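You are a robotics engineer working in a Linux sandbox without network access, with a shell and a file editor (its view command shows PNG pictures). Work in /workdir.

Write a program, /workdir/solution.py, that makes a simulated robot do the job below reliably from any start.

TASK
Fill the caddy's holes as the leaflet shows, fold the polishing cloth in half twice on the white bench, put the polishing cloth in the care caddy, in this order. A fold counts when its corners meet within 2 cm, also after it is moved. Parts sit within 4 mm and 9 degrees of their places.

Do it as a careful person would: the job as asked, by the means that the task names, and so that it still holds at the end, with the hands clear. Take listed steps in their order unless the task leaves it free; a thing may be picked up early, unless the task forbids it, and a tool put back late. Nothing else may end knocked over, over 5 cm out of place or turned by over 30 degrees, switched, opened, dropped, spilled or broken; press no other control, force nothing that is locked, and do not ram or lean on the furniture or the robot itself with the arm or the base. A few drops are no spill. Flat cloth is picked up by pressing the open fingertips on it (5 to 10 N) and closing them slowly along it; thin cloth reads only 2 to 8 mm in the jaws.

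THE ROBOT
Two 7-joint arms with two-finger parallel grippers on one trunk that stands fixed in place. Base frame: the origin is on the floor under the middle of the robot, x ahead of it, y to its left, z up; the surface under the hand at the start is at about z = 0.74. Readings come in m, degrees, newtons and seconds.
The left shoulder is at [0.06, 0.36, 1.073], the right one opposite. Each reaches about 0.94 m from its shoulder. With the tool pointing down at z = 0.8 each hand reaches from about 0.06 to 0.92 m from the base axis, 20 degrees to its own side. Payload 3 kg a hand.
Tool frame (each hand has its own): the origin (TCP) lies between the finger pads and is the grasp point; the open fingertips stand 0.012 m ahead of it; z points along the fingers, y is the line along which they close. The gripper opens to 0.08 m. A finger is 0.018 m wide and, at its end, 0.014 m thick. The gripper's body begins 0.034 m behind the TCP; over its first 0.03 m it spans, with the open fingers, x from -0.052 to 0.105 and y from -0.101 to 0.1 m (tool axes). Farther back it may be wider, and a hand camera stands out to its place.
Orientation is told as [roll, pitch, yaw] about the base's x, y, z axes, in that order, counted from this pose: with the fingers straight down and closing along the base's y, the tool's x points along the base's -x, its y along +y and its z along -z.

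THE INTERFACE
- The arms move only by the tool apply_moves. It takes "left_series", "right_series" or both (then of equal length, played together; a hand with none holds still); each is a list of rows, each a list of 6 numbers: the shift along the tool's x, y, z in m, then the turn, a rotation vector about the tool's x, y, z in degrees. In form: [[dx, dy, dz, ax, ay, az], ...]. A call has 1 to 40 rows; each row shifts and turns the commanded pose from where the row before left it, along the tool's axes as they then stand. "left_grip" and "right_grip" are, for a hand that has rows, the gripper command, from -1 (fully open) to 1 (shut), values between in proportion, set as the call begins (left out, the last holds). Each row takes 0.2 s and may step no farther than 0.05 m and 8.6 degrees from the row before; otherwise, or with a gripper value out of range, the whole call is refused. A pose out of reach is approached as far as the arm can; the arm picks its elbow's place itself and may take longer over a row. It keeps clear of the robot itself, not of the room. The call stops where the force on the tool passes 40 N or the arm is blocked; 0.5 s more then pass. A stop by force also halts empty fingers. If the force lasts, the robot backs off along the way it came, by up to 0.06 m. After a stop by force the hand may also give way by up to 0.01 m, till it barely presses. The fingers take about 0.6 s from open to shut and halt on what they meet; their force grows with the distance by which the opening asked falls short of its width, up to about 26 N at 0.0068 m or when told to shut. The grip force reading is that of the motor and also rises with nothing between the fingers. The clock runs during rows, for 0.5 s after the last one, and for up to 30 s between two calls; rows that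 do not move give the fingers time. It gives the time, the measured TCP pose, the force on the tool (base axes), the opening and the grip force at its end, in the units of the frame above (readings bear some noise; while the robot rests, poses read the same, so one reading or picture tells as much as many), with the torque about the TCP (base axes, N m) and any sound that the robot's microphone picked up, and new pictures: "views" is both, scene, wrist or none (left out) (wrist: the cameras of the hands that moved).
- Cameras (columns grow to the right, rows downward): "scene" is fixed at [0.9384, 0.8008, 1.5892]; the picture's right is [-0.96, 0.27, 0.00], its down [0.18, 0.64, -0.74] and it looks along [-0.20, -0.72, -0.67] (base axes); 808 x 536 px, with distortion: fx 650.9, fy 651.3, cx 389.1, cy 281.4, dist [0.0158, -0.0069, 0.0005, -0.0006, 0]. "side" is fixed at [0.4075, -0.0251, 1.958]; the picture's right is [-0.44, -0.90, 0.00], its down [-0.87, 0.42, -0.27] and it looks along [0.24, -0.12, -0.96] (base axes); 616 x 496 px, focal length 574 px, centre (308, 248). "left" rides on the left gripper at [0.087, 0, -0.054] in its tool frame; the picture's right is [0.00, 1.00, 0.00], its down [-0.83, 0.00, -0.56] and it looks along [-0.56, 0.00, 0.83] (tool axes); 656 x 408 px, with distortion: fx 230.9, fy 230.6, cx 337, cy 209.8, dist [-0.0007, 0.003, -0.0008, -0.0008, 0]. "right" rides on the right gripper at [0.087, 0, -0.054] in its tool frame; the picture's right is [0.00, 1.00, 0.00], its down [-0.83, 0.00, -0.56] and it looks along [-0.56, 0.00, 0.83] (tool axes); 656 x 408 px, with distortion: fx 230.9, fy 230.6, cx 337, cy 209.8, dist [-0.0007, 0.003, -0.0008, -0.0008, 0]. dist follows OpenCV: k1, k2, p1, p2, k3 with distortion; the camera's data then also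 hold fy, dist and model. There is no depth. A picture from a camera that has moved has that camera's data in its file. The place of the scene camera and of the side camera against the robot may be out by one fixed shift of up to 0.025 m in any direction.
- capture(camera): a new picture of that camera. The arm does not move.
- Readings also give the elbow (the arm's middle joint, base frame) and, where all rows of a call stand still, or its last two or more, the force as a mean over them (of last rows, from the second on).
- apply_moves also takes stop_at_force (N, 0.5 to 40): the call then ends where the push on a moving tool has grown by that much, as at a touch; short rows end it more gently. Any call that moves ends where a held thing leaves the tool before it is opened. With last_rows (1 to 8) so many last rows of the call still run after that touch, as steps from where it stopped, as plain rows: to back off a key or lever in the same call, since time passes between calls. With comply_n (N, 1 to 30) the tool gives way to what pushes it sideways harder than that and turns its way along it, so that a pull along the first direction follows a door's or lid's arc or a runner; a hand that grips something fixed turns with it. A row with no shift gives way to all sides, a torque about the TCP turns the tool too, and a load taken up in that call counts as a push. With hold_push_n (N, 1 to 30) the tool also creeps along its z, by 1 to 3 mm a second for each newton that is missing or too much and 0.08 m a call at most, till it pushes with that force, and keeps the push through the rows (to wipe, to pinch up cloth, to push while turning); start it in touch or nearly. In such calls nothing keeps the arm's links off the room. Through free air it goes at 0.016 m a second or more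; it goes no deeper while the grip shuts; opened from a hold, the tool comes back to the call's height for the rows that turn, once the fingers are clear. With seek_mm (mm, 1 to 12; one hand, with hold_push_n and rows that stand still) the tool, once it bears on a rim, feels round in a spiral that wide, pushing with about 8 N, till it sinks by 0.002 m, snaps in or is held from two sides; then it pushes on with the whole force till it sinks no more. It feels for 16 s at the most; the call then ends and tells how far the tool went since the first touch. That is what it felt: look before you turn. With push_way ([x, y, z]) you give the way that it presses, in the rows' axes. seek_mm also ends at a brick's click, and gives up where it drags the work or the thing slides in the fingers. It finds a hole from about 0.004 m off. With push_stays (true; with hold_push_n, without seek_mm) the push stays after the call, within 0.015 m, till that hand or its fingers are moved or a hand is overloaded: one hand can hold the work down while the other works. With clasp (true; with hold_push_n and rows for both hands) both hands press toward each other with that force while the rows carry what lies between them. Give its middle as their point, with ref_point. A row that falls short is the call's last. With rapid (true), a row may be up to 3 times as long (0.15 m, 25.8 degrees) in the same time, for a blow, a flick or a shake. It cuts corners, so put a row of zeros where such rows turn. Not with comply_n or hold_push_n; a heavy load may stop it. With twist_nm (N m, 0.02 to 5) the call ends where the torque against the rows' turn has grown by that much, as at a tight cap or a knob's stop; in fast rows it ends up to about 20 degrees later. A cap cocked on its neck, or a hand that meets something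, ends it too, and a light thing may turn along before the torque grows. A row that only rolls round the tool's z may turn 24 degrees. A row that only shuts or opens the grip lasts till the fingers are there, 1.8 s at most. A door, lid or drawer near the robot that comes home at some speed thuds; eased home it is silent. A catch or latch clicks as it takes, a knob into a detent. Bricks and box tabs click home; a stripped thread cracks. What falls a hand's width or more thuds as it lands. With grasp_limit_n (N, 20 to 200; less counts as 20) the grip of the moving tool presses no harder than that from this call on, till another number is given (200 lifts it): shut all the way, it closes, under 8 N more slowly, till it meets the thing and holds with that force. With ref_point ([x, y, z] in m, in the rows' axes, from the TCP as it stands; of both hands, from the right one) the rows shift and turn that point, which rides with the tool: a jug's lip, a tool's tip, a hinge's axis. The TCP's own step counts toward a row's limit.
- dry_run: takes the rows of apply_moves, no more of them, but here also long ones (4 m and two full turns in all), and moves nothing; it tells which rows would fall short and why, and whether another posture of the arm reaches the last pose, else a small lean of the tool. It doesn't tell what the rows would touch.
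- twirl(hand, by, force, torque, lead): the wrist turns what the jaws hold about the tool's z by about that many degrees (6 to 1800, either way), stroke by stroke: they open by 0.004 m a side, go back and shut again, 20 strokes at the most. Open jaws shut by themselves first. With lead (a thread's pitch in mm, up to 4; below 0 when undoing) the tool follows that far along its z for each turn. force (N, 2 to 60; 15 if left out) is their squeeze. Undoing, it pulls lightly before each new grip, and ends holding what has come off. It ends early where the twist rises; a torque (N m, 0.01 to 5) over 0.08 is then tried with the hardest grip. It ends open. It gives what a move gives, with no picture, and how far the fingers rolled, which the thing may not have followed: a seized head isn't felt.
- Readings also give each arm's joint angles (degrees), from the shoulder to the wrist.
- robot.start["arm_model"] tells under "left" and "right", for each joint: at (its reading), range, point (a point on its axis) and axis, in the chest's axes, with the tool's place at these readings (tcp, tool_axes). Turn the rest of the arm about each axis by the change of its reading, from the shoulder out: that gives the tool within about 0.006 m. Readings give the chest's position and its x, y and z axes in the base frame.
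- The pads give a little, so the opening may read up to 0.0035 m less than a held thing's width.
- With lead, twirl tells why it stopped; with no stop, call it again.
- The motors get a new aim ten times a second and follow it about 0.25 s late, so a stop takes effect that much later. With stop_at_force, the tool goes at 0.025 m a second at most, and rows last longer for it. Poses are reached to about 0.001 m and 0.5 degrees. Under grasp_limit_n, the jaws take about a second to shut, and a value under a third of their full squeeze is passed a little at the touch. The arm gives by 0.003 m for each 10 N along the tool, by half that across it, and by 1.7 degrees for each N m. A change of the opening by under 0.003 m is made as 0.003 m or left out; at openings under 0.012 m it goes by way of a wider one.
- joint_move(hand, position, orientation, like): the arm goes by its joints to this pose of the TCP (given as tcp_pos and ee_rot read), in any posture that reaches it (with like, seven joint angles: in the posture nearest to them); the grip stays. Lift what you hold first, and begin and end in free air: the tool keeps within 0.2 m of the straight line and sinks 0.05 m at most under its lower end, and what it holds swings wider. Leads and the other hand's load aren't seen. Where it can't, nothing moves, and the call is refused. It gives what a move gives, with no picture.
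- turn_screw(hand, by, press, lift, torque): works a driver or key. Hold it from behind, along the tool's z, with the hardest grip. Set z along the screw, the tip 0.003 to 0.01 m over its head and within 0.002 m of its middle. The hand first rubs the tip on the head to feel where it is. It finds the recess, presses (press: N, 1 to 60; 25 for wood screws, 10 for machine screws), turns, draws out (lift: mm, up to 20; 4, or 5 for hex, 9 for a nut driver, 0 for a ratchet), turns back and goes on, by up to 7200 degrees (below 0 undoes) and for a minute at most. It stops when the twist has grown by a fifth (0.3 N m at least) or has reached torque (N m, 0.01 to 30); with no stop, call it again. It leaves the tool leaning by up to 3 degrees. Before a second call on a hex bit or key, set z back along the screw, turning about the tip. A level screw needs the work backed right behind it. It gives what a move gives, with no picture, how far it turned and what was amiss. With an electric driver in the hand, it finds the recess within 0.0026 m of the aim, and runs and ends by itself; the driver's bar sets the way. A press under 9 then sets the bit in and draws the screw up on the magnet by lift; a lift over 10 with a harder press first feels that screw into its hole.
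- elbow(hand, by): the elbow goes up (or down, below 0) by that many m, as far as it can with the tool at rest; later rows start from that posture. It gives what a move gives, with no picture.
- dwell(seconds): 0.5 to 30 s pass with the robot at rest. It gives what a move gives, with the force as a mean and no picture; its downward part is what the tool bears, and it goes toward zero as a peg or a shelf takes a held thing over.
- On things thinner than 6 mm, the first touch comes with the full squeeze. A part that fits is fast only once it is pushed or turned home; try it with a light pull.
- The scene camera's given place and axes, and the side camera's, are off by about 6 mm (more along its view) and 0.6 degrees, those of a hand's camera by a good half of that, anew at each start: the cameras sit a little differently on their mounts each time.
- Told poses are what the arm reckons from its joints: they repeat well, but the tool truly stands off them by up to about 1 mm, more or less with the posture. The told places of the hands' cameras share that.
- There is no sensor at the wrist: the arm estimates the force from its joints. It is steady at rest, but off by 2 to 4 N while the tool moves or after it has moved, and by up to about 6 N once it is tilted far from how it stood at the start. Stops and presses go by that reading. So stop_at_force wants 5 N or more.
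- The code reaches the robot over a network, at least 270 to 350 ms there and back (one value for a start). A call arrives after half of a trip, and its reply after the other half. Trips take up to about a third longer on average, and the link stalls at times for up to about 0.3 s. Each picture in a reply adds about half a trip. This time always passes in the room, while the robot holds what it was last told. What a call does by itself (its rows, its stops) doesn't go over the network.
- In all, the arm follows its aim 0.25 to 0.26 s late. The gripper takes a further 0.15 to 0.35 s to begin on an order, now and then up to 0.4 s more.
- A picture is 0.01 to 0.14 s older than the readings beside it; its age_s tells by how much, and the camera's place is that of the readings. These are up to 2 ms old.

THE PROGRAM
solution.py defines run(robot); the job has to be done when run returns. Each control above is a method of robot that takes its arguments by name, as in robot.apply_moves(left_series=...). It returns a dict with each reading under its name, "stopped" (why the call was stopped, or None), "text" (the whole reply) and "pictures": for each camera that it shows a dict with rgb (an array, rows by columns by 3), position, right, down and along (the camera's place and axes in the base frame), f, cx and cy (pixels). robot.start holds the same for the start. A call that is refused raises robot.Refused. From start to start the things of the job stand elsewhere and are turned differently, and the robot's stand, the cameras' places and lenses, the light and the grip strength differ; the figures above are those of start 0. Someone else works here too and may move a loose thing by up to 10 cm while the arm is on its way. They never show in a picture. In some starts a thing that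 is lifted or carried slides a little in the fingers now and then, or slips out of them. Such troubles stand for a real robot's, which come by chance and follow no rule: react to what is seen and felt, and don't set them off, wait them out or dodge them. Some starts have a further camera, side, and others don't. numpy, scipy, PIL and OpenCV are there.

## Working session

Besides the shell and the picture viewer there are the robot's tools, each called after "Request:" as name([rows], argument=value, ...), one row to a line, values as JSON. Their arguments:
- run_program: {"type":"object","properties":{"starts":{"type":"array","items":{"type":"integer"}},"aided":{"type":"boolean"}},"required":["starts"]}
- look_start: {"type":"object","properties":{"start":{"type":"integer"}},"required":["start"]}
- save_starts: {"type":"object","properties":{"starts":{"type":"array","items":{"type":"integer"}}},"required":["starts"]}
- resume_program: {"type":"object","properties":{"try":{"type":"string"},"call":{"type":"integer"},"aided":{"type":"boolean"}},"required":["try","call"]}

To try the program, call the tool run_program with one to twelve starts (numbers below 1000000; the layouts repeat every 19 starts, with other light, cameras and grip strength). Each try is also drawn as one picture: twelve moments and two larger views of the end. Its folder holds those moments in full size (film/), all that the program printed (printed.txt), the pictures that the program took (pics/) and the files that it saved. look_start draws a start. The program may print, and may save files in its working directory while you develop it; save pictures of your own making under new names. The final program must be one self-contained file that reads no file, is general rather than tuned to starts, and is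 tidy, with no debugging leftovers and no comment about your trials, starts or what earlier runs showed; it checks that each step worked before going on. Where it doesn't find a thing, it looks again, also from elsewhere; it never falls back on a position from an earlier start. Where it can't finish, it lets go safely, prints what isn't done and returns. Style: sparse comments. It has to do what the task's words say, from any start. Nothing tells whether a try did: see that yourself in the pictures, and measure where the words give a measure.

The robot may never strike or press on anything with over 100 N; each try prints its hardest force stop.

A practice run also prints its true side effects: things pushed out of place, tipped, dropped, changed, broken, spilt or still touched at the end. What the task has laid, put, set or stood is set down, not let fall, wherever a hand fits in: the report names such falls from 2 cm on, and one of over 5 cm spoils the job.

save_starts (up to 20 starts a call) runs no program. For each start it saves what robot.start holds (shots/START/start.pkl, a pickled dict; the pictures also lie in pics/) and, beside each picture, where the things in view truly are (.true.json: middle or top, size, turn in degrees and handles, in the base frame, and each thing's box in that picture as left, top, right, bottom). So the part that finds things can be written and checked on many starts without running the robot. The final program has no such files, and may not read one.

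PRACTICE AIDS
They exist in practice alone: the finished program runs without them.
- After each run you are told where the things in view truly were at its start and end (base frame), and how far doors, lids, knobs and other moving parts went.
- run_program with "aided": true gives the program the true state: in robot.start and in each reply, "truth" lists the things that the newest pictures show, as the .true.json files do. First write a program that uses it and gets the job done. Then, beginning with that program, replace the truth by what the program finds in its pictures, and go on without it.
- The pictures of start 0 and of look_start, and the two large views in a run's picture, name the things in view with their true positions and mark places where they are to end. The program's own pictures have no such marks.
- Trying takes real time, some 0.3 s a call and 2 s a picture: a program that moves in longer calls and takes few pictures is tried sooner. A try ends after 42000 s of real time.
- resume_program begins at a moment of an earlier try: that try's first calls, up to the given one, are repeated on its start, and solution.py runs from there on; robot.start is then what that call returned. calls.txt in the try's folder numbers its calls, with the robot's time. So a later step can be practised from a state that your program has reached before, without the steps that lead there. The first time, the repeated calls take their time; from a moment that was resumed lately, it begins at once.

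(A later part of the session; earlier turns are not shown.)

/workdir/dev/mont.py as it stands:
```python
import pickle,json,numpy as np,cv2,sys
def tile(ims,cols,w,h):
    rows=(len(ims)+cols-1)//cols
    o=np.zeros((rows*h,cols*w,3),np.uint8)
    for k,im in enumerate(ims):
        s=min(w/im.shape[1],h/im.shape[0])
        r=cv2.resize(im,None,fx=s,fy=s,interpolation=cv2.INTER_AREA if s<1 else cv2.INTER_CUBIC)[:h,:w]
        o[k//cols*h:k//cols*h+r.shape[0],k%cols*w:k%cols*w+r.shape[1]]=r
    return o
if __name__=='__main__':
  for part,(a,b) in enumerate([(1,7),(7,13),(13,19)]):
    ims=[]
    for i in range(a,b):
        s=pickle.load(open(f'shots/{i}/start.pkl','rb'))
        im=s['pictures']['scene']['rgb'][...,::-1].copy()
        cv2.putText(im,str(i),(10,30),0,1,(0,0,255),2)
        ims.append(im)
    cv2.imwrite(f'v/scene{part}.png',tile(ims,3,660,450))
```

View /workdir/v/scene0.png

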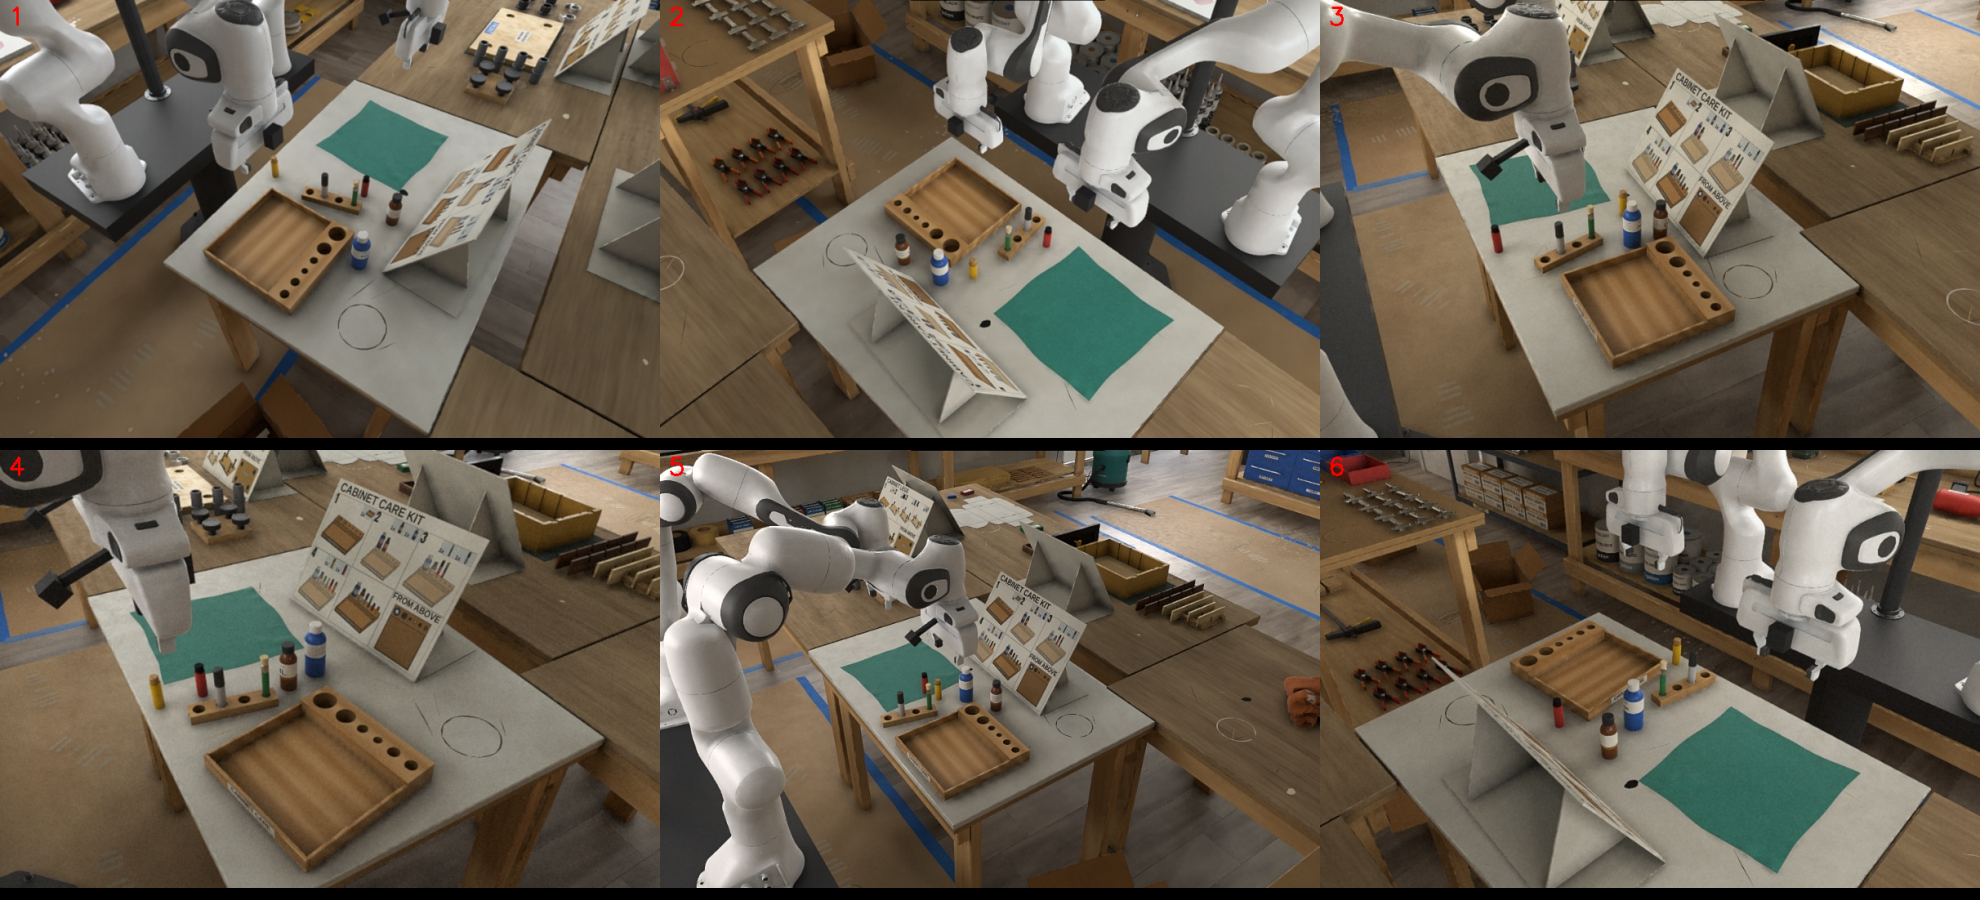

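View /workdir/v/scene1.png

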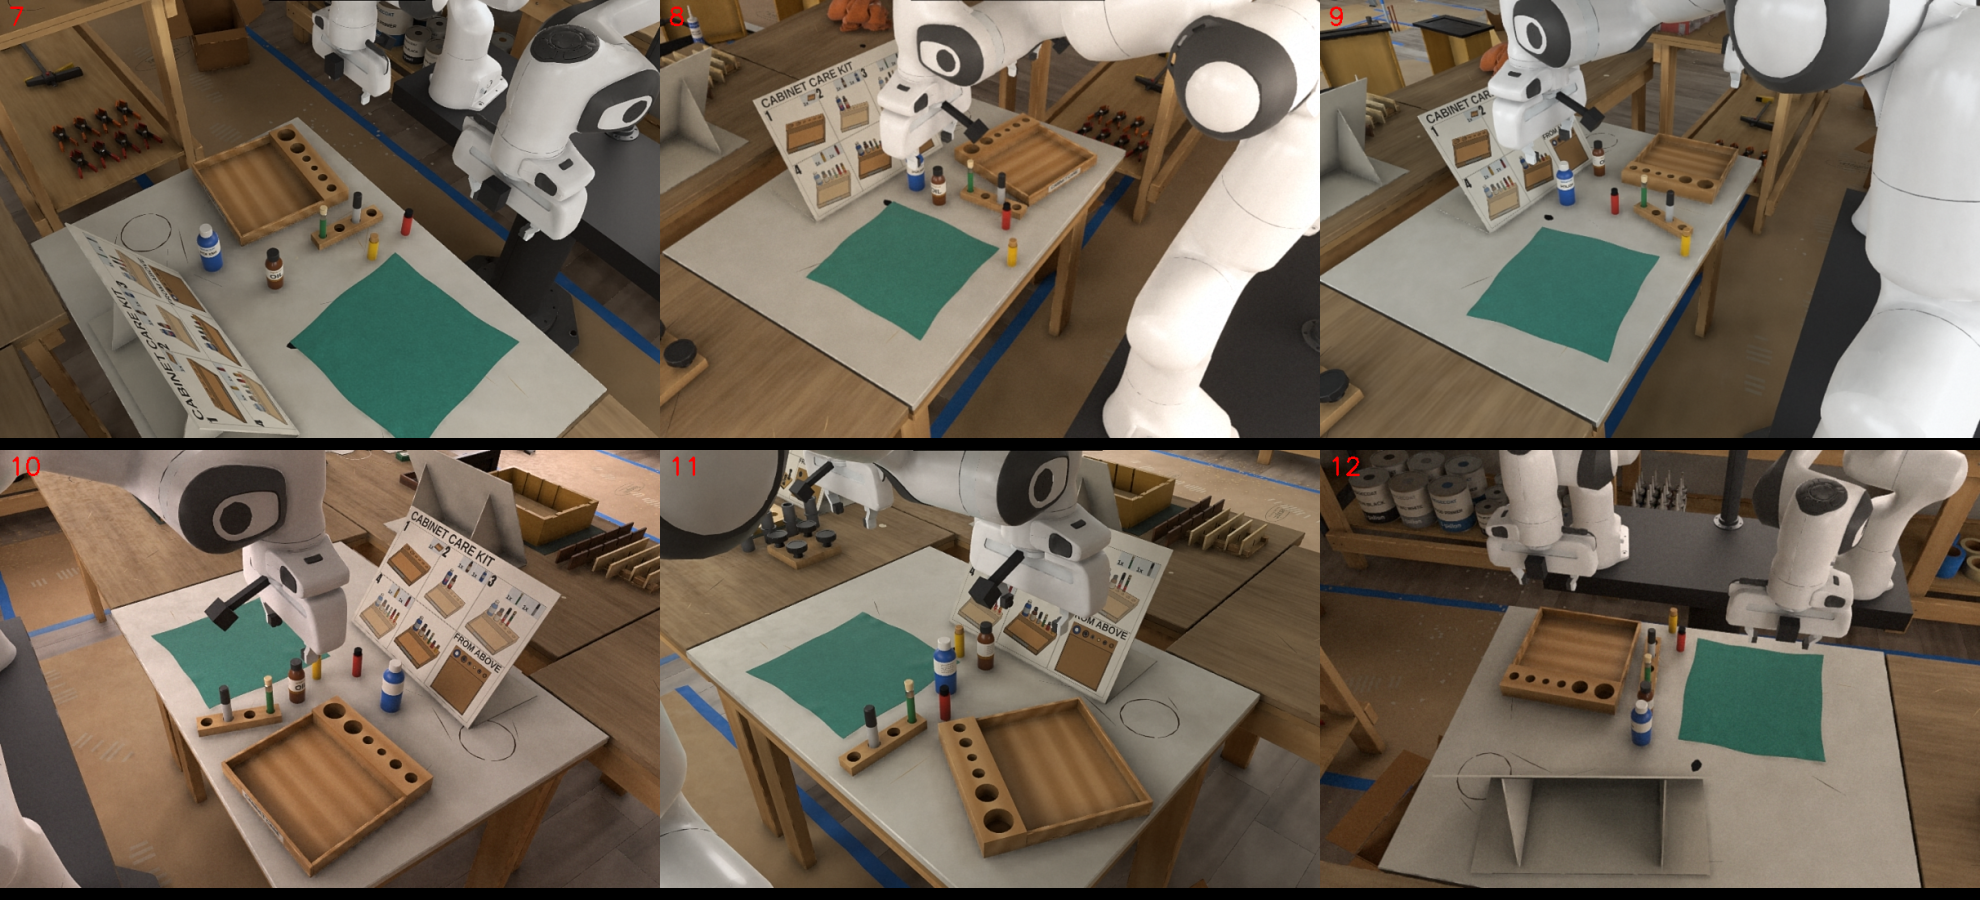

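View /workdir/v/scene2.png

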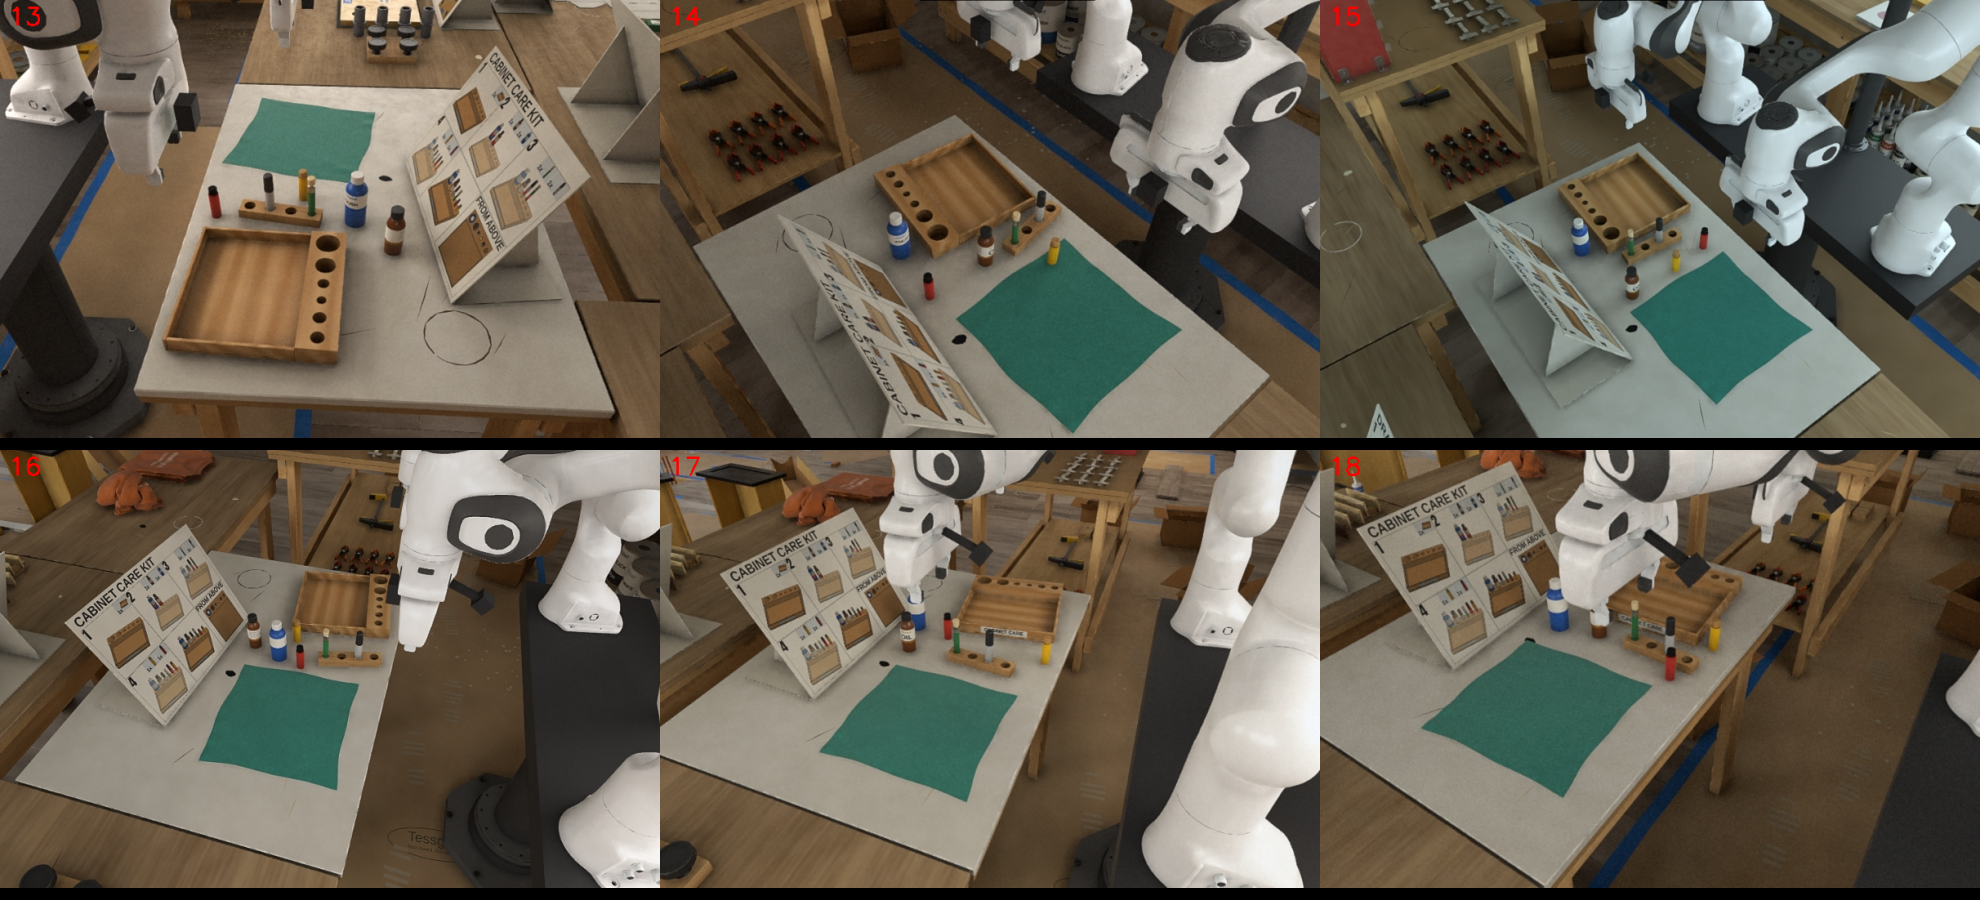

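```bash
cd /workdir; python3 -c "
import cv2,pickle
from dev.mont import tile
def L(i,c): return pickle.load(open(f'shots/{i}/start.pkl','rb'))['pictures'][c]['rgb'][...,::-1]
ims=[L(4,'scene')[20:300,350:620],L(10,'scene')[60:350,420:700],L(0,'side')[20:240,50:320],L(18,'scene')[10:270,0:300]]
cv2.imwrite('v/leaf.png',tile(ims,2,900,850))
"
```

```text
(no output)
```

View /workdir/v/leaf.png

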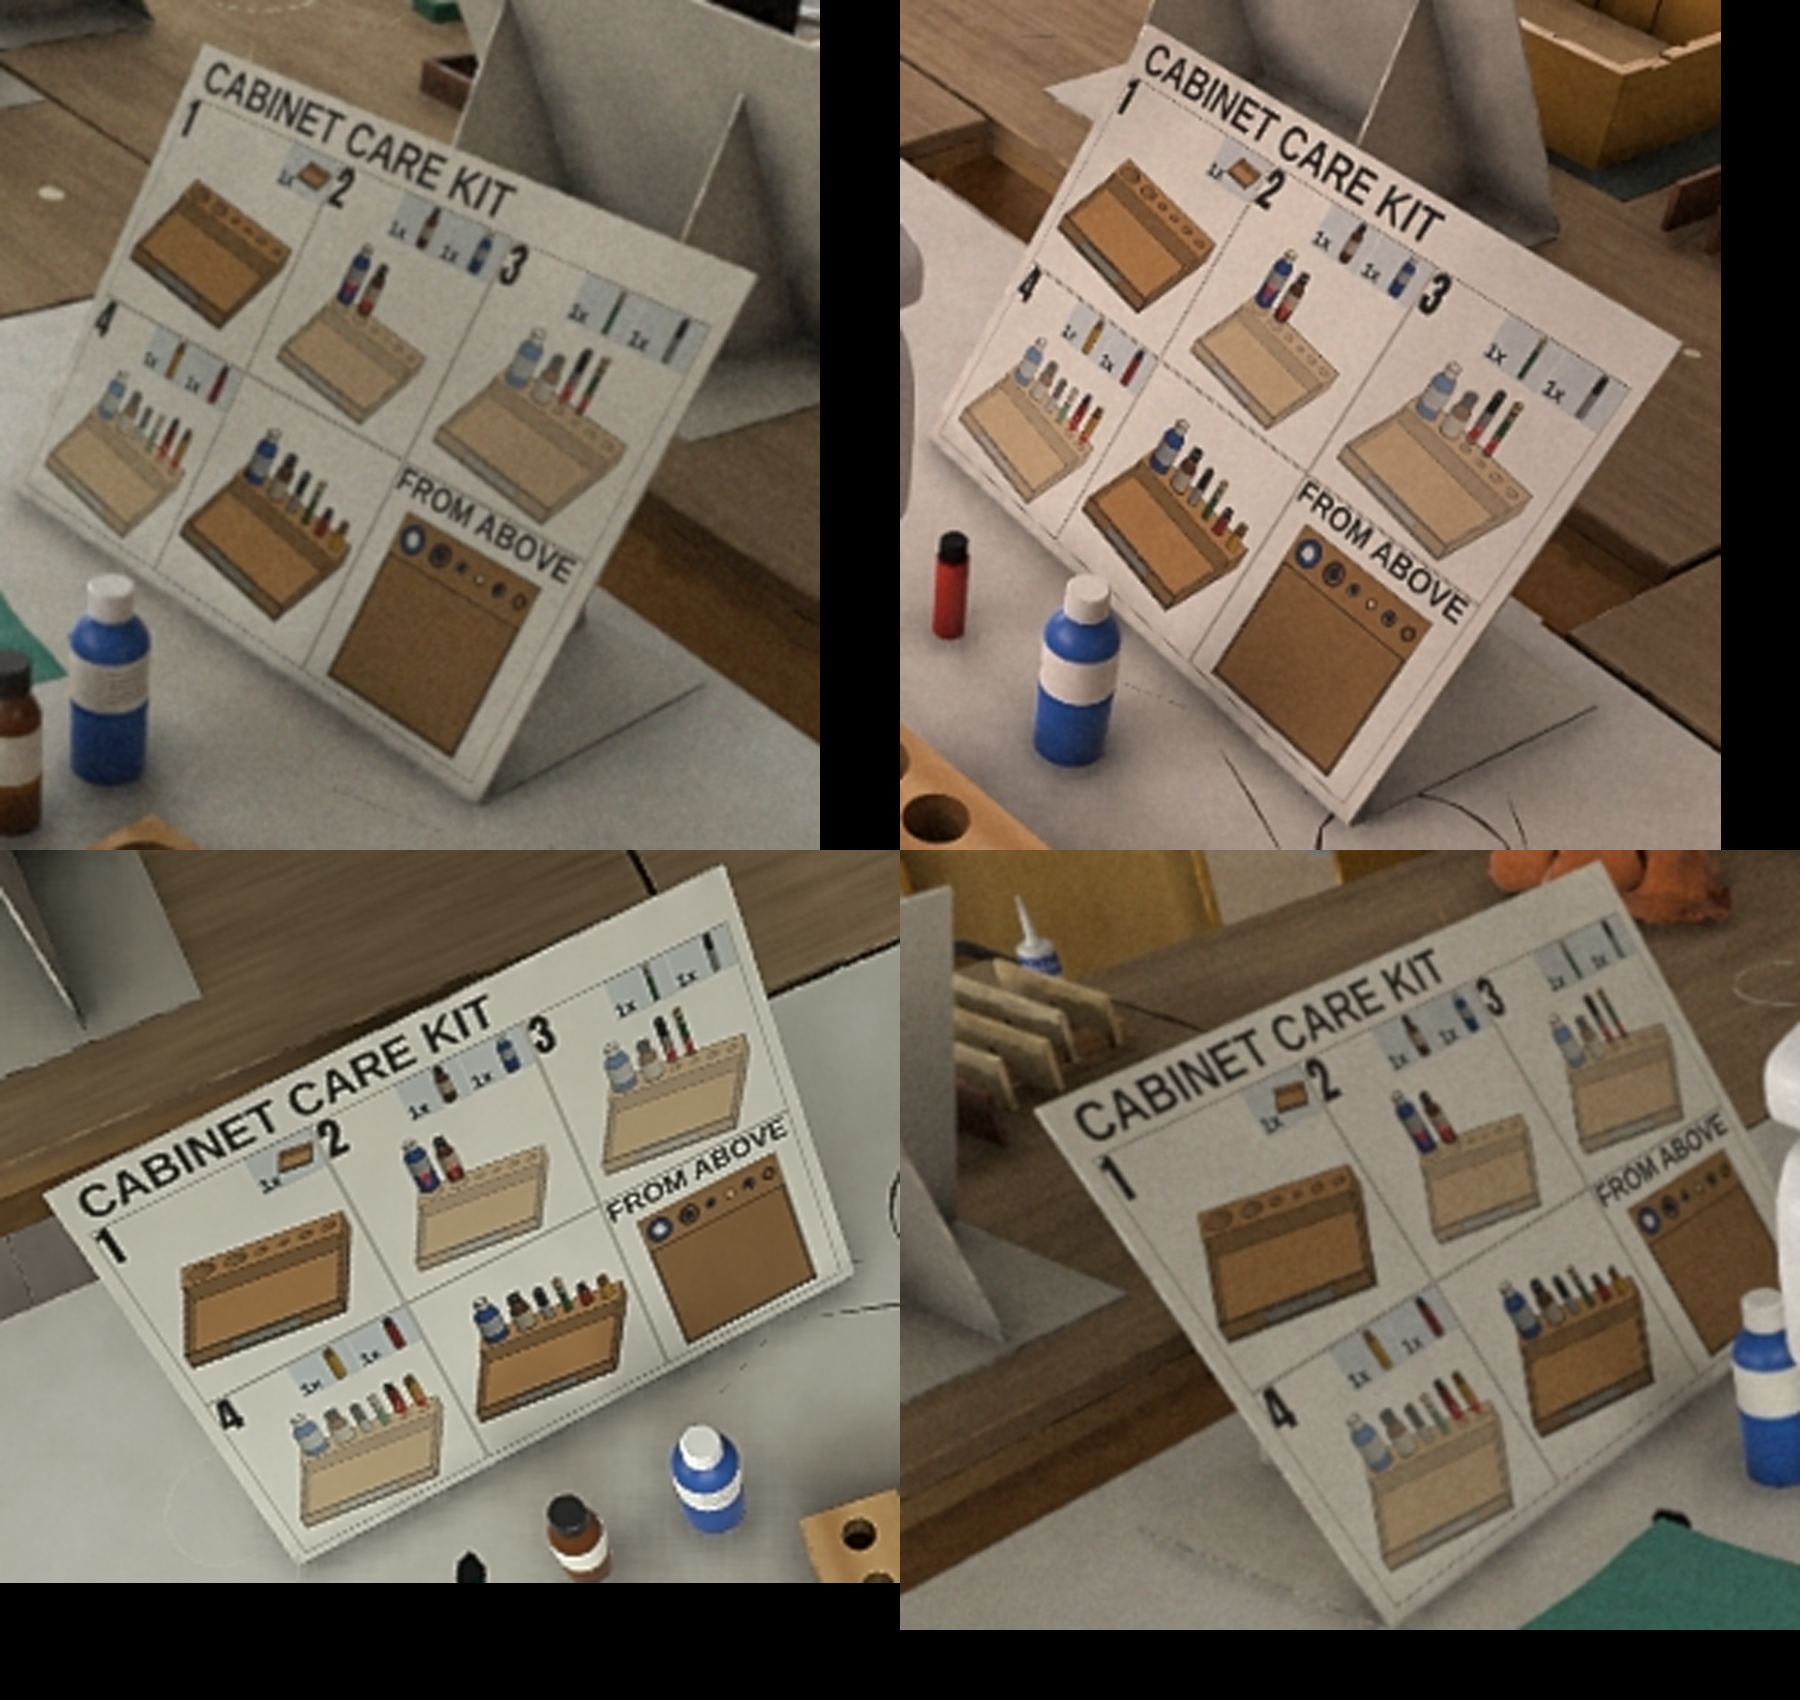

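```bash
cd /workdir; cat > solution.py <<'E'
import numpy as np, pickle, os, time
from scipy.spatial.transform import Rotation as Rot
R0=np.diag([-1.,1,-1])
def ori(yaw=0,lean=0):
    return Rot.from_euler('z',yaw,degrees=True).as_matrix()@Rot.from_euler('y',-lean,degrees=True).as_matrix()@R0
def run(robot):
    print(os.getcwd(), os.listdir('.'), [m for m in dir(robot) if not m.startswith('_')])
    S={'r':robot.start}
    log=[]
    def pose(h):
        r=S['r']; return np.array(r[h+'_tcp_pos']),Rot.from_euler('xyz',r[h+'_ee_rot'],degrees=True).as_matrix()@R0
    def rows(h,p,R,step=0.04,ang=8):
        p0,Rr=pose(h); rv=Rot.from_matrix(Rr.T@R).as_rotvec()
        n=max(1,int(np.ceil(max(np.linalg.norm(p-p0)/step,np.degrees(np.linalg.norm(rv))/ang))))
        out=[]
        for i in range(n):
            Ri=Rr@Rot.from_rotvec(rv*i/n).as_matrix()
            out.append(list(Ri.T@(p-p0)/n)+list(np.degrees(rv)/n))
        return out
    def go(h,p,R,**k):
        t=time.time()
        r=robot.apply_moves(**{h+'_series':rows(h,np.array(p),R)},**k); S['r']=r; log.append(r)
        print(h,np.round(p,4),'->',r[h+'_tcp_pos'],r[h+'_ee_rot'],r[h+'_joint angles'],r[h+'_contact_force'],r['clock'],r['stopped'],round(time.time()-t,1))
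        return r
    T={t['name']:t for t in robot.start['truth'] if 'top' not in t}
    print(robot.start['truth'])
    c=np.array(T['care caddy']['centre']); a=np.radians(T['care caddy']['yaw'])
    m=c+0.105*np.array([-np.sin(a),np.cos(a),0])
    print(robot.dry_run(right_series=[[-0.4,0,0.2,0,0,0]])['text'])
    r=go('right',[m[0],m[1],0.95],ori(0),views='wrist')
    print(r['text']); print(r.keys())
    for yaw,lean,z in [(0,0,0.9),(45,0,0.9),(90,0,0.9),(0,-20,0.9),(-45,0,0.9),(-90,0,0.9),(0,20,0.9)]:
        go('right',[m[0],m[1],z],ori(yaw,lean),views='wrist')
    go('right',[0.75,-0.1,0.93],ori(0,0),views='wrist')
    go('right',[0.8,-0.05,0.98],ori(0,20),views='wrist')
    go('right',[0.6,-0.05,0.92],ori(0,0),views='wrist')
    go('right',[0.6,-0.3,1.0],ori(0,0),views='wrist',right_grip=1)
    go('left',[0.68,0.17,0.95],ori(0,0),views='both')
    pickle.dump(log,open('log.pkl','wb'))
E
```

```text
(no output)
```

Request:
run_program(starts=[3], aided=true)

```text
start 3: the program ran to its end; ended at 31 s after 14 calls; force stops 0; side effects: none; picture: runs/002_start3/film.png
truly, at the start (base frame, m): care caddy middle [0.673, -0.27, 0.758], turned -90.0 degrees; polish bottle middle [0.735, -0.087, 0.798], turned 60.0 degrees; oil bottle middle [0.805, -0.095, 0.791], turned 52.0 degrees; yellow wax crayon middle [0.765, 0.022, 0.776], turned -28.0 degrees; touch-up marker middle [0.569, -0.063, 0.794], turned -78.0 degrees; red wax crayon middle [0.45, 0.027, 0.776], turned -152.0 degrees; stencil brush middle [0.652, -0.046, 0.797], turned -78.0 degrees; polishing cloth middle [0.628, 0.252, 0.74], its own corners [[0.484, 0.421, 0.741], [0.461, 0.12, 0.741], [0.763, 0.09, 0.741], [0.786, 0.391, 0.741]], 100% lying open; white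 bench top [0.76, 0.035, 0.74], turned -90.0 degrees; care caddy top [0.643, -0.27, 0.746], turned -90.0 degrees; marker holder middle [0.59, -0.059, 0.75], turned -78.0 degrees; care kit leaflet middle [0.954, -0.003, 0.873], turned -91.0 degrees
truly, at the end (base frame, m): care caddy middle [0.673, -0.27, 0.758], turned -90.0 degrees; polish bottle middle [0.735, -0.087, 0.798], turned 60.0 degrees; oil bottle middle [0.805, -0.095, 0.791], turned 52.0 degrees; yellow wax crayon middle [0.765, 0.022, 0.776], turned -28.0 degrees; touch-up marker middle [0.569, -0.063, 0.794], turned -78.0 degrees; red wax crayon middle [0.45, 0.027, 0.776], turned -152.0 degrees; stencil brush middle [0.652, -0.046, 0.797], turned -78.0 degrees; polishing cloth middle [0.628, 0.252, 0.74], its own corners [[0.484, 0.421, 0.741], [0.461, 0.12, 0.741], [0.763, 0.09, 0.741], [0.786, 0.391, 0.741]], 100% lying open; white bench top [0.76, 0.035, 0.74], turned -90.0 degrees; care caddy top [0.643, -0.27, 0.746], turned -90.0 degrees; marker holder middle [0.59, -0.059, 0.75], turned -78.0 degrees; care kit leaflet middle [0.954, -0.003, 0.873], turned -91.0 degrees
 0.1
right_joint angles: [4.6, 38.1, 3.4, 80.8, -2.3, 61.3, 8.3]
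right_elbow: [0.319, -0.334, 1.2711]
right joints allow a turn about the tool's z of: [120.0, -240.0]
chest position: [-0.0004, -0.0001, 1.073]
chest axes: [[1.0, 0.0, 0.0002], [0.0, 1.0, -0.0001], [-0.0002, 0.0001, 1.0]]
dict_keys(['stopped', 'text', 'clock', 'left_tcp_pos', 'left_ee_rot', 'left_contact_force', 'left_moment', 'left_grip_width', 'left_grip_force', 'left_joint angles', 'left_elbow', 'right_tcp_pos', 'right_ee_rot', 'right_contact_force', 'right_moment', 'right_grip_width', 'right_grip_force', 'right_joint angles', 'right_elbow', "right joints allow a turn about the tool's z of", 'chest position', 'chest axes', 'truth', 'pictures'])
right [ 0.778 -0.27   0.9  ] -> [0.7777, -0.2699, 0.9004] [0.0, -0.1, 0.1] [4.7, 41.6, 3.1, 82.6, -2.5, 55.8, 8.4] [-0.8, -3.0, 0.1] 4.2 None 4.9
right [ 0.778 -0.27   0.9  ] -> [0.7782, -0.2697, 0.899] [-0.2, 0.1, 45.2] [-1.1, 42.2, 10.9, 82.5, -9.1, 56.1, -33.2] [0.2, -2.9, -0.8] 6.4 None 7.3
right [ 0.778 -0.27   0.9  ] -> [0.7777, -0.2704, 0.8997] [0.2, 0.0, 89.8] [-7.1, 43.3, 18.7, 82.1, -15.1, 57.2, -74.8] [0.1, -1.9, -1.1] 8.6 None 7.7
right [ 0.778 -0.27   0.9  ] -> [0.7773, -0.2707, 0.9005] [0.0, 20.0, -0.4] [4.9, 62.3, 3.5, 43.1, -0.6, 94.5, 7.5] [-0.4, -1.2, -0.7] 11.9 None 10.6
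right [ 0.778 -0.27   0.9  ] -> [0.7789, -0.27, 0.8997] [0.5, 0.1, -44.9] [10.5, 41.7, -4.5, 82.7, 4.1, 55.4, 49.8] [-0.5, -1.5, -0.6] 14.3 None 8.8
right [ 0.778 -0.27   0.9  ] -> [0.7778, -0.2696, 0.9003] [-0.2, -0.2, -90.1] [16.9, 42.5, -12.7, 82.1, 10.1, 56.7, 92.0] [-0.6, -3.1, -1.2] 16.5 None 7.2
right [ 0.778 -0.27   0.9  ] -> [0.7776, -0.2691, 0.9005] [-0.2, -20.0, 0.3] [5.3, 34.4, 2.0, 102.1, -8.9, 23.9, 14.0] [-1.7, -2.2, -0.4] 20.0 None 10.5
right [ 0.75 -0.1   0.93] -> [0.7494, -0.1014, 0.9306] [0.0, -0.3, -0.2] [16.0, 42.0, 6.3, 77.4, -5.0, 60.6, 23.3] [1.0, -0.8, -0.5] 22.0 None 7.0
right [ 0.8  -0.05  0.98] -> [0.801, -0.0498, 0.9796] [0.2, -19.7, 0.0] [22.5, 43.0, 2.0, 73.7, -12.6, 45.7, 31.1] [0.3, -2.7, -1.7] 23.6 None 5.9
right [ 0.6  -0.05  0.92] -> [0.5994, -0.0497, 0.9194] [0.1, 0.0, 0.1] [22.3, 23.2, 8.1, 110.7, -4.3, 46.3, 32.6] [-1.1, -2.2, -0.3] 25.9 None 7.2
right [ 0.6 -0.3  1. ] -> [0.6002, -0.3004, 1.0011] [0.0, -0.2, 0.0] [6.1, 3.8, 0.2, 124.8, 0.0, 51.2, 6.2] [-1.1, -1.0, -1.6] 28.4 None 7.9
left [0.68 0.17 0.95] -> [0.6796, 0.1695, 0.9506] [0.1, 0.1, -0.1] [11.2, 24.7, 6.6, 103.0, -3.5, 52.6, 19.2] [-1.1, -1.1, -0.9] 30.1 None 7.9
```

```bash
cd /workdir; ls -R runs/002_start3 | head -70; head -c 1200 runs/002_start3/printed.txt; echo; grep -v "^\[{" runs/002_start3/printed.txt | sed -n 2,8p | cut -c1-400; cat runs/002_start3/calls.txt | cut -c1-200 | head -5
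```

```text
runs/002_start3:
calls.txt
film
film.png
log.pkl
pics
printed.txt
solution.py

runs/002_start3/film:
00_0s.png
01_6s.png
02_6s.png
03_12s.png
04_12s.png
05_20s.png
06_20s.png
07_26s.png
08_26s.png
09_30s.png
10_30s.png
11_31s.png

runs/002_start3/pics:
000_left.json
000_left.png
000_right.json
000_right.png
000_scene.json
000_scene.png
000_side.json
000_side.png
002_right.json
002_right.png
003_right.json
003_right.png
004_right.json
004_right.png
006_right.json
006_right.png
007_right.json
007_right.png
009_right.json
009_right.png
010_right.json
010_right.png
011_right.json
011_right.png
013_right.json
013_right.png
014_right.json
014_right.png
015_right.json
015_right.png
017_right.json
017_right.png
018_left.json
018_left.png
018_scene.json
018_scene.png
/workdir/runs/002_start3 ['.link', 'solution.py', 'printed.txt', 'pics'] ['Refused', 'start']
[{'name': 'care caddy', 'centre': [0.673, -0.27, 0.758], 'size': [0.26, 0.27, 0.036], 'yaw': -90.0, 'tilt': 0, 'foot_top_z': [0.74, 0.776]}, {'name': 'polish bottle', 'centre': [0.735, -0.087, 0.798], 'size': [0.042, 0.042, 0.117], 'yaw': 60.0, 'tilt': 0, 'foot_top_z': [0.74, 0.857]}, {'name': 'oil bottle', 'centre': [0.805, -0.095, 0.791], 'size': [0.034, 0.034, 0.102], 'yaw': 52.0, 'tilt': 0, 'foot_top_z': [0.74, 0.842]}, {'name': 'yellow wax crayon', 'centre': [0.765, 0.022, 0.776], 'size': [0.02, 0.02, 0.072], 'yaw': -28.0, 'tilt': 0, 'foot_top_z': [0.74, 0.812]}, {'name': 'touch-up marker', 'centre': [0.569, -0.063, 0.794], 'size': [0.019, 0.019, 0.096], 'yaw': -78.0, 'tilt': 0, 'foot_top_z': [0.746, 0.842]}, {'name': 'red wax crayon', 'centre': [0.45, 0.027, 0.776], 'size': [0.02, 0.02, 0.072], 'yaw': -152.0, 'tilt': 0, 'foot_top_z': [0.74, 0.812]}, {'name': 'stencil brush', 'centre': [0.652, -0.046, 0.797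], 'size': [0.016, 0.016, 0.102], 'yaw': -78.0, 'tilt': 0, 'foot_top_z': [0.746, 0.848]}, {'name': 'polishing cloth', 'centre': [0.628, 0.252, 0.74], 'corners': [[0.786, 0.391, 0.74
right hand would fall short: row 1 (row 1: the arm is stretched; short by 0.033 m and 0.0 degrees; no clear posture reaches the last pose from here; it does with the tool turned by [0.0, -30.0, 0.0] degrees about the base axes)
right [ 0.778 -0.27   0.95 ] -> [0.7779, -0.27, 0.9506] [0.0, 0.1, 0.1] [4.6, 38.1, 3.4, 80.8, -2.3, 61.3, 8.3] [0.0, -3.2, -0.1] 2.8 None 8.1
clock: 2.8
left_tcp_pos: [0.6588, 0.2253, 1.0696]
left_ee_rot: [0.0, 0.0, -0.1]
left_contact_force: [-0.9, -1.8, 0.3]
left_moment: [0.36, -0.13, 0.05]
1 0.3 s dry_run
2 2.8 s apply_moves
3 4.2 s apply_moves
4 6.4 s apply_moves
5 8.6 s apply_moves
```

```bash
cd /workdir; cat > dev/show.py <<'E'
import sys,cv2,glob
sys.path.insert(0,'/workdir/dev')
from mont import tile
out=sys.argv[1]; cols=int(sys.argv[2]); w=int(sys.argv[3]); fs=sys.argv[4:]
ims=[]
for f in fs:
    im=cv2.imread(f); cv2.putText(im,f.split('/')[-1][:-4],(5,18),0,0.6,(0,255,255),2); ims.append(im)
h=int(w*ims[0].shape[0]/ims[0].shape[1])
cv2.imwrite(out,tile(ims,cols,w,h))
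E
python3 dev/show.py v/a.png 3 656 runs/002_start3/pics/0{03,04,06,07,09,11,13,14,15,17}_right.png runs/002_start3/pics/018_left.png
```

```text
(no output)
```

View /workdir/v/a.png

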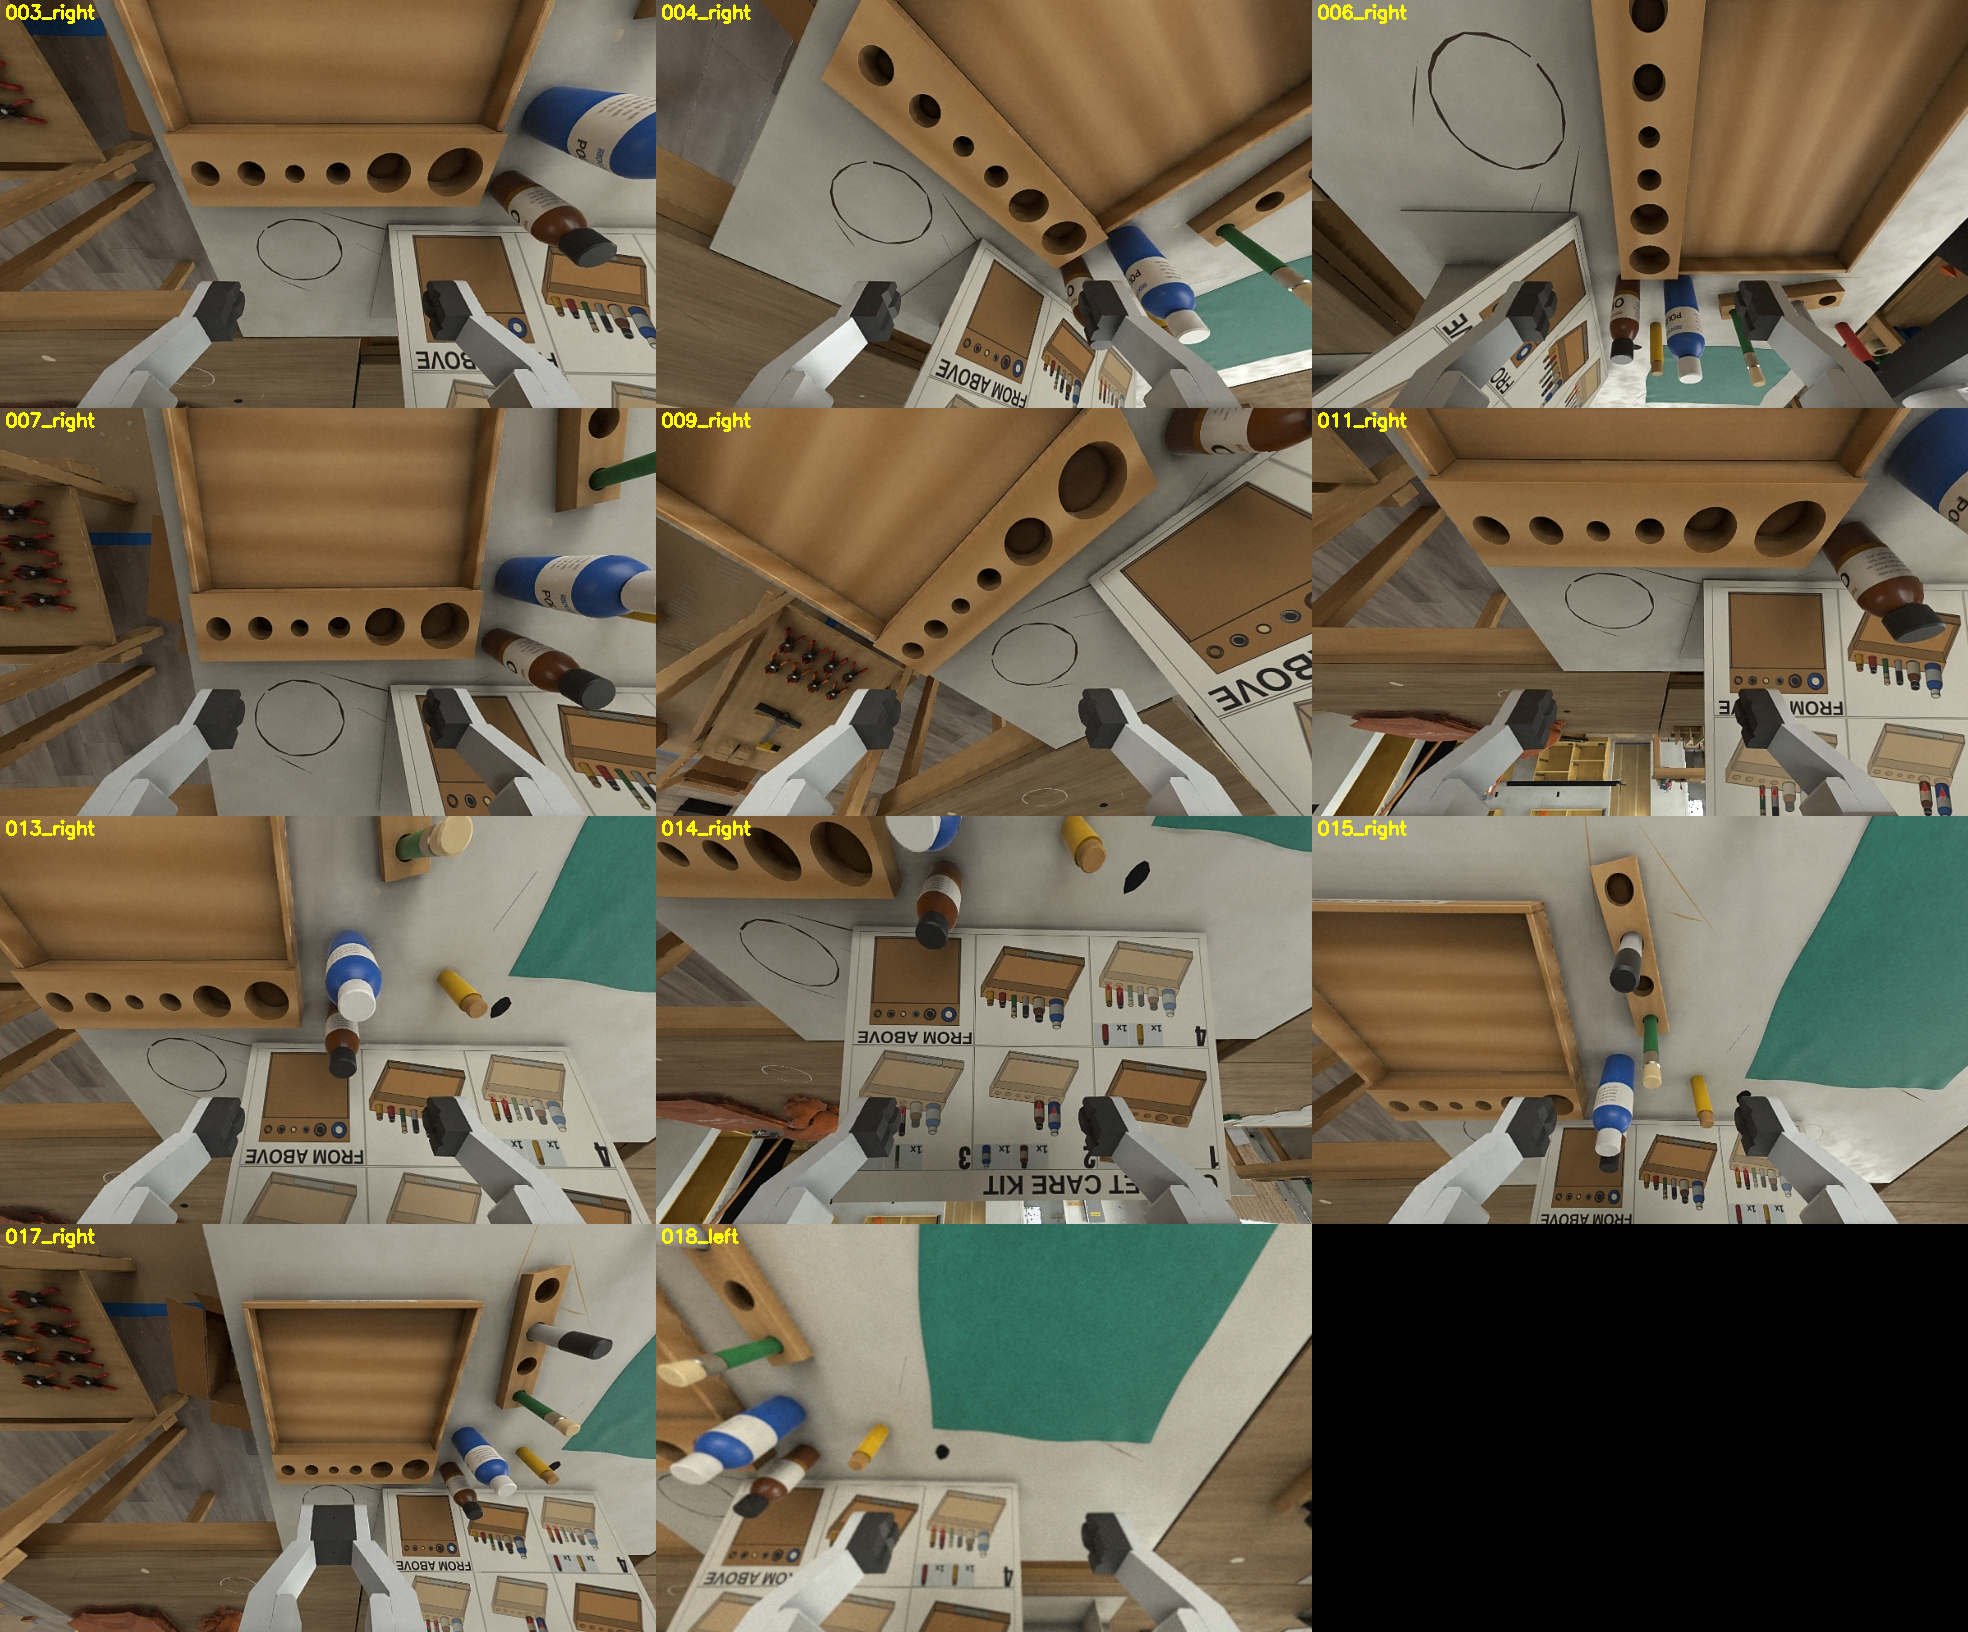

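```bash
cd /workdir; cat > dev/geo.py <<'E'
import numpy as np, cv2, pickle
from scipy.spatial.transform import Rotation as Rot
from scipy.optimize import least_squares
class Cam:
    def __init__(s,p):
        s.rgb=p['rgb']; s.c=np.array(p['position'],float)
        M=np.stack([p['right'],p['down'],p['along']],1).astype(float)
        u,_,v=np.linalg.svd(M); s.R=u@v
        s.K=np.array([[p['f'],0,p['cx']],[0,p.get('fy',p['f']),p['cy']],[0,0,1.]]); s.d=np.array(p.get('dist',[0]*5),float)
    def proj(s,P):
        q=(np.asarray(P,float)-s.c)@s.R; x=q[...,0]/q[...,2]; y=q[...,1]/q[...,2]
        k1,k2,p1,p2,k3=s.d; r2=x*x+y*y; k=1+k1*r2+k2*r2**2+k3*r2**3
        return np.stack([s.K[0,0]*(x*k+2*p1*x*y+p2*(r2+2*x*x))+s.K[0,2],s.K[1,1]*(y*k+p1*(r2+2*y*y)+2*p2*x*y)+s.K[1,2]],-1)
    def ray(s,uv):
        n=cv2.undistortPoints(np.asarray(uv,float).reshape(-1,1,2),s.K,s.d)[:,0]
        return np.c_[n,np.ones(len(n))]@s.R.T
    def hit(s,uv,z):
        r=s.ray(uv); return s.c+r*((z-s.c[2])/r[:,2:])
    def rect(s,O,U,V,nu,nv):
        a,b=np.meshgrid(np.arange(nu),np.arange(nv))
        uv=s.proj(O+a[...,None]*U+b[...,None]*V).astype(np.float32)
        return cv2.remap(s.rgb,uv[...,0],uv[...,1],cv2.INTER_CUBIC)
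E
cat > dev/t1.py <<'E'
import sys; sys.path.insert(0,'dev')
from geo import *
from mont import tile
log=pickle.load(open('runs/002_start3/log.pkl','rb'))
ims=[]
for r in log[:8]:
    c=Cam(r['pictures']['right'])
    im=c.rect(np.array([0.73,-0.42,0.776]),np.array([0,1,0])*0.00033,np.array([1,0,0])*0.00033,900,280)
    ims.append(im[...,::-1])
cv2.imwrite('v/a.png',tile(ims,2,900,280))
E
python3 dev/t1.py
```

```text
(no output)
```

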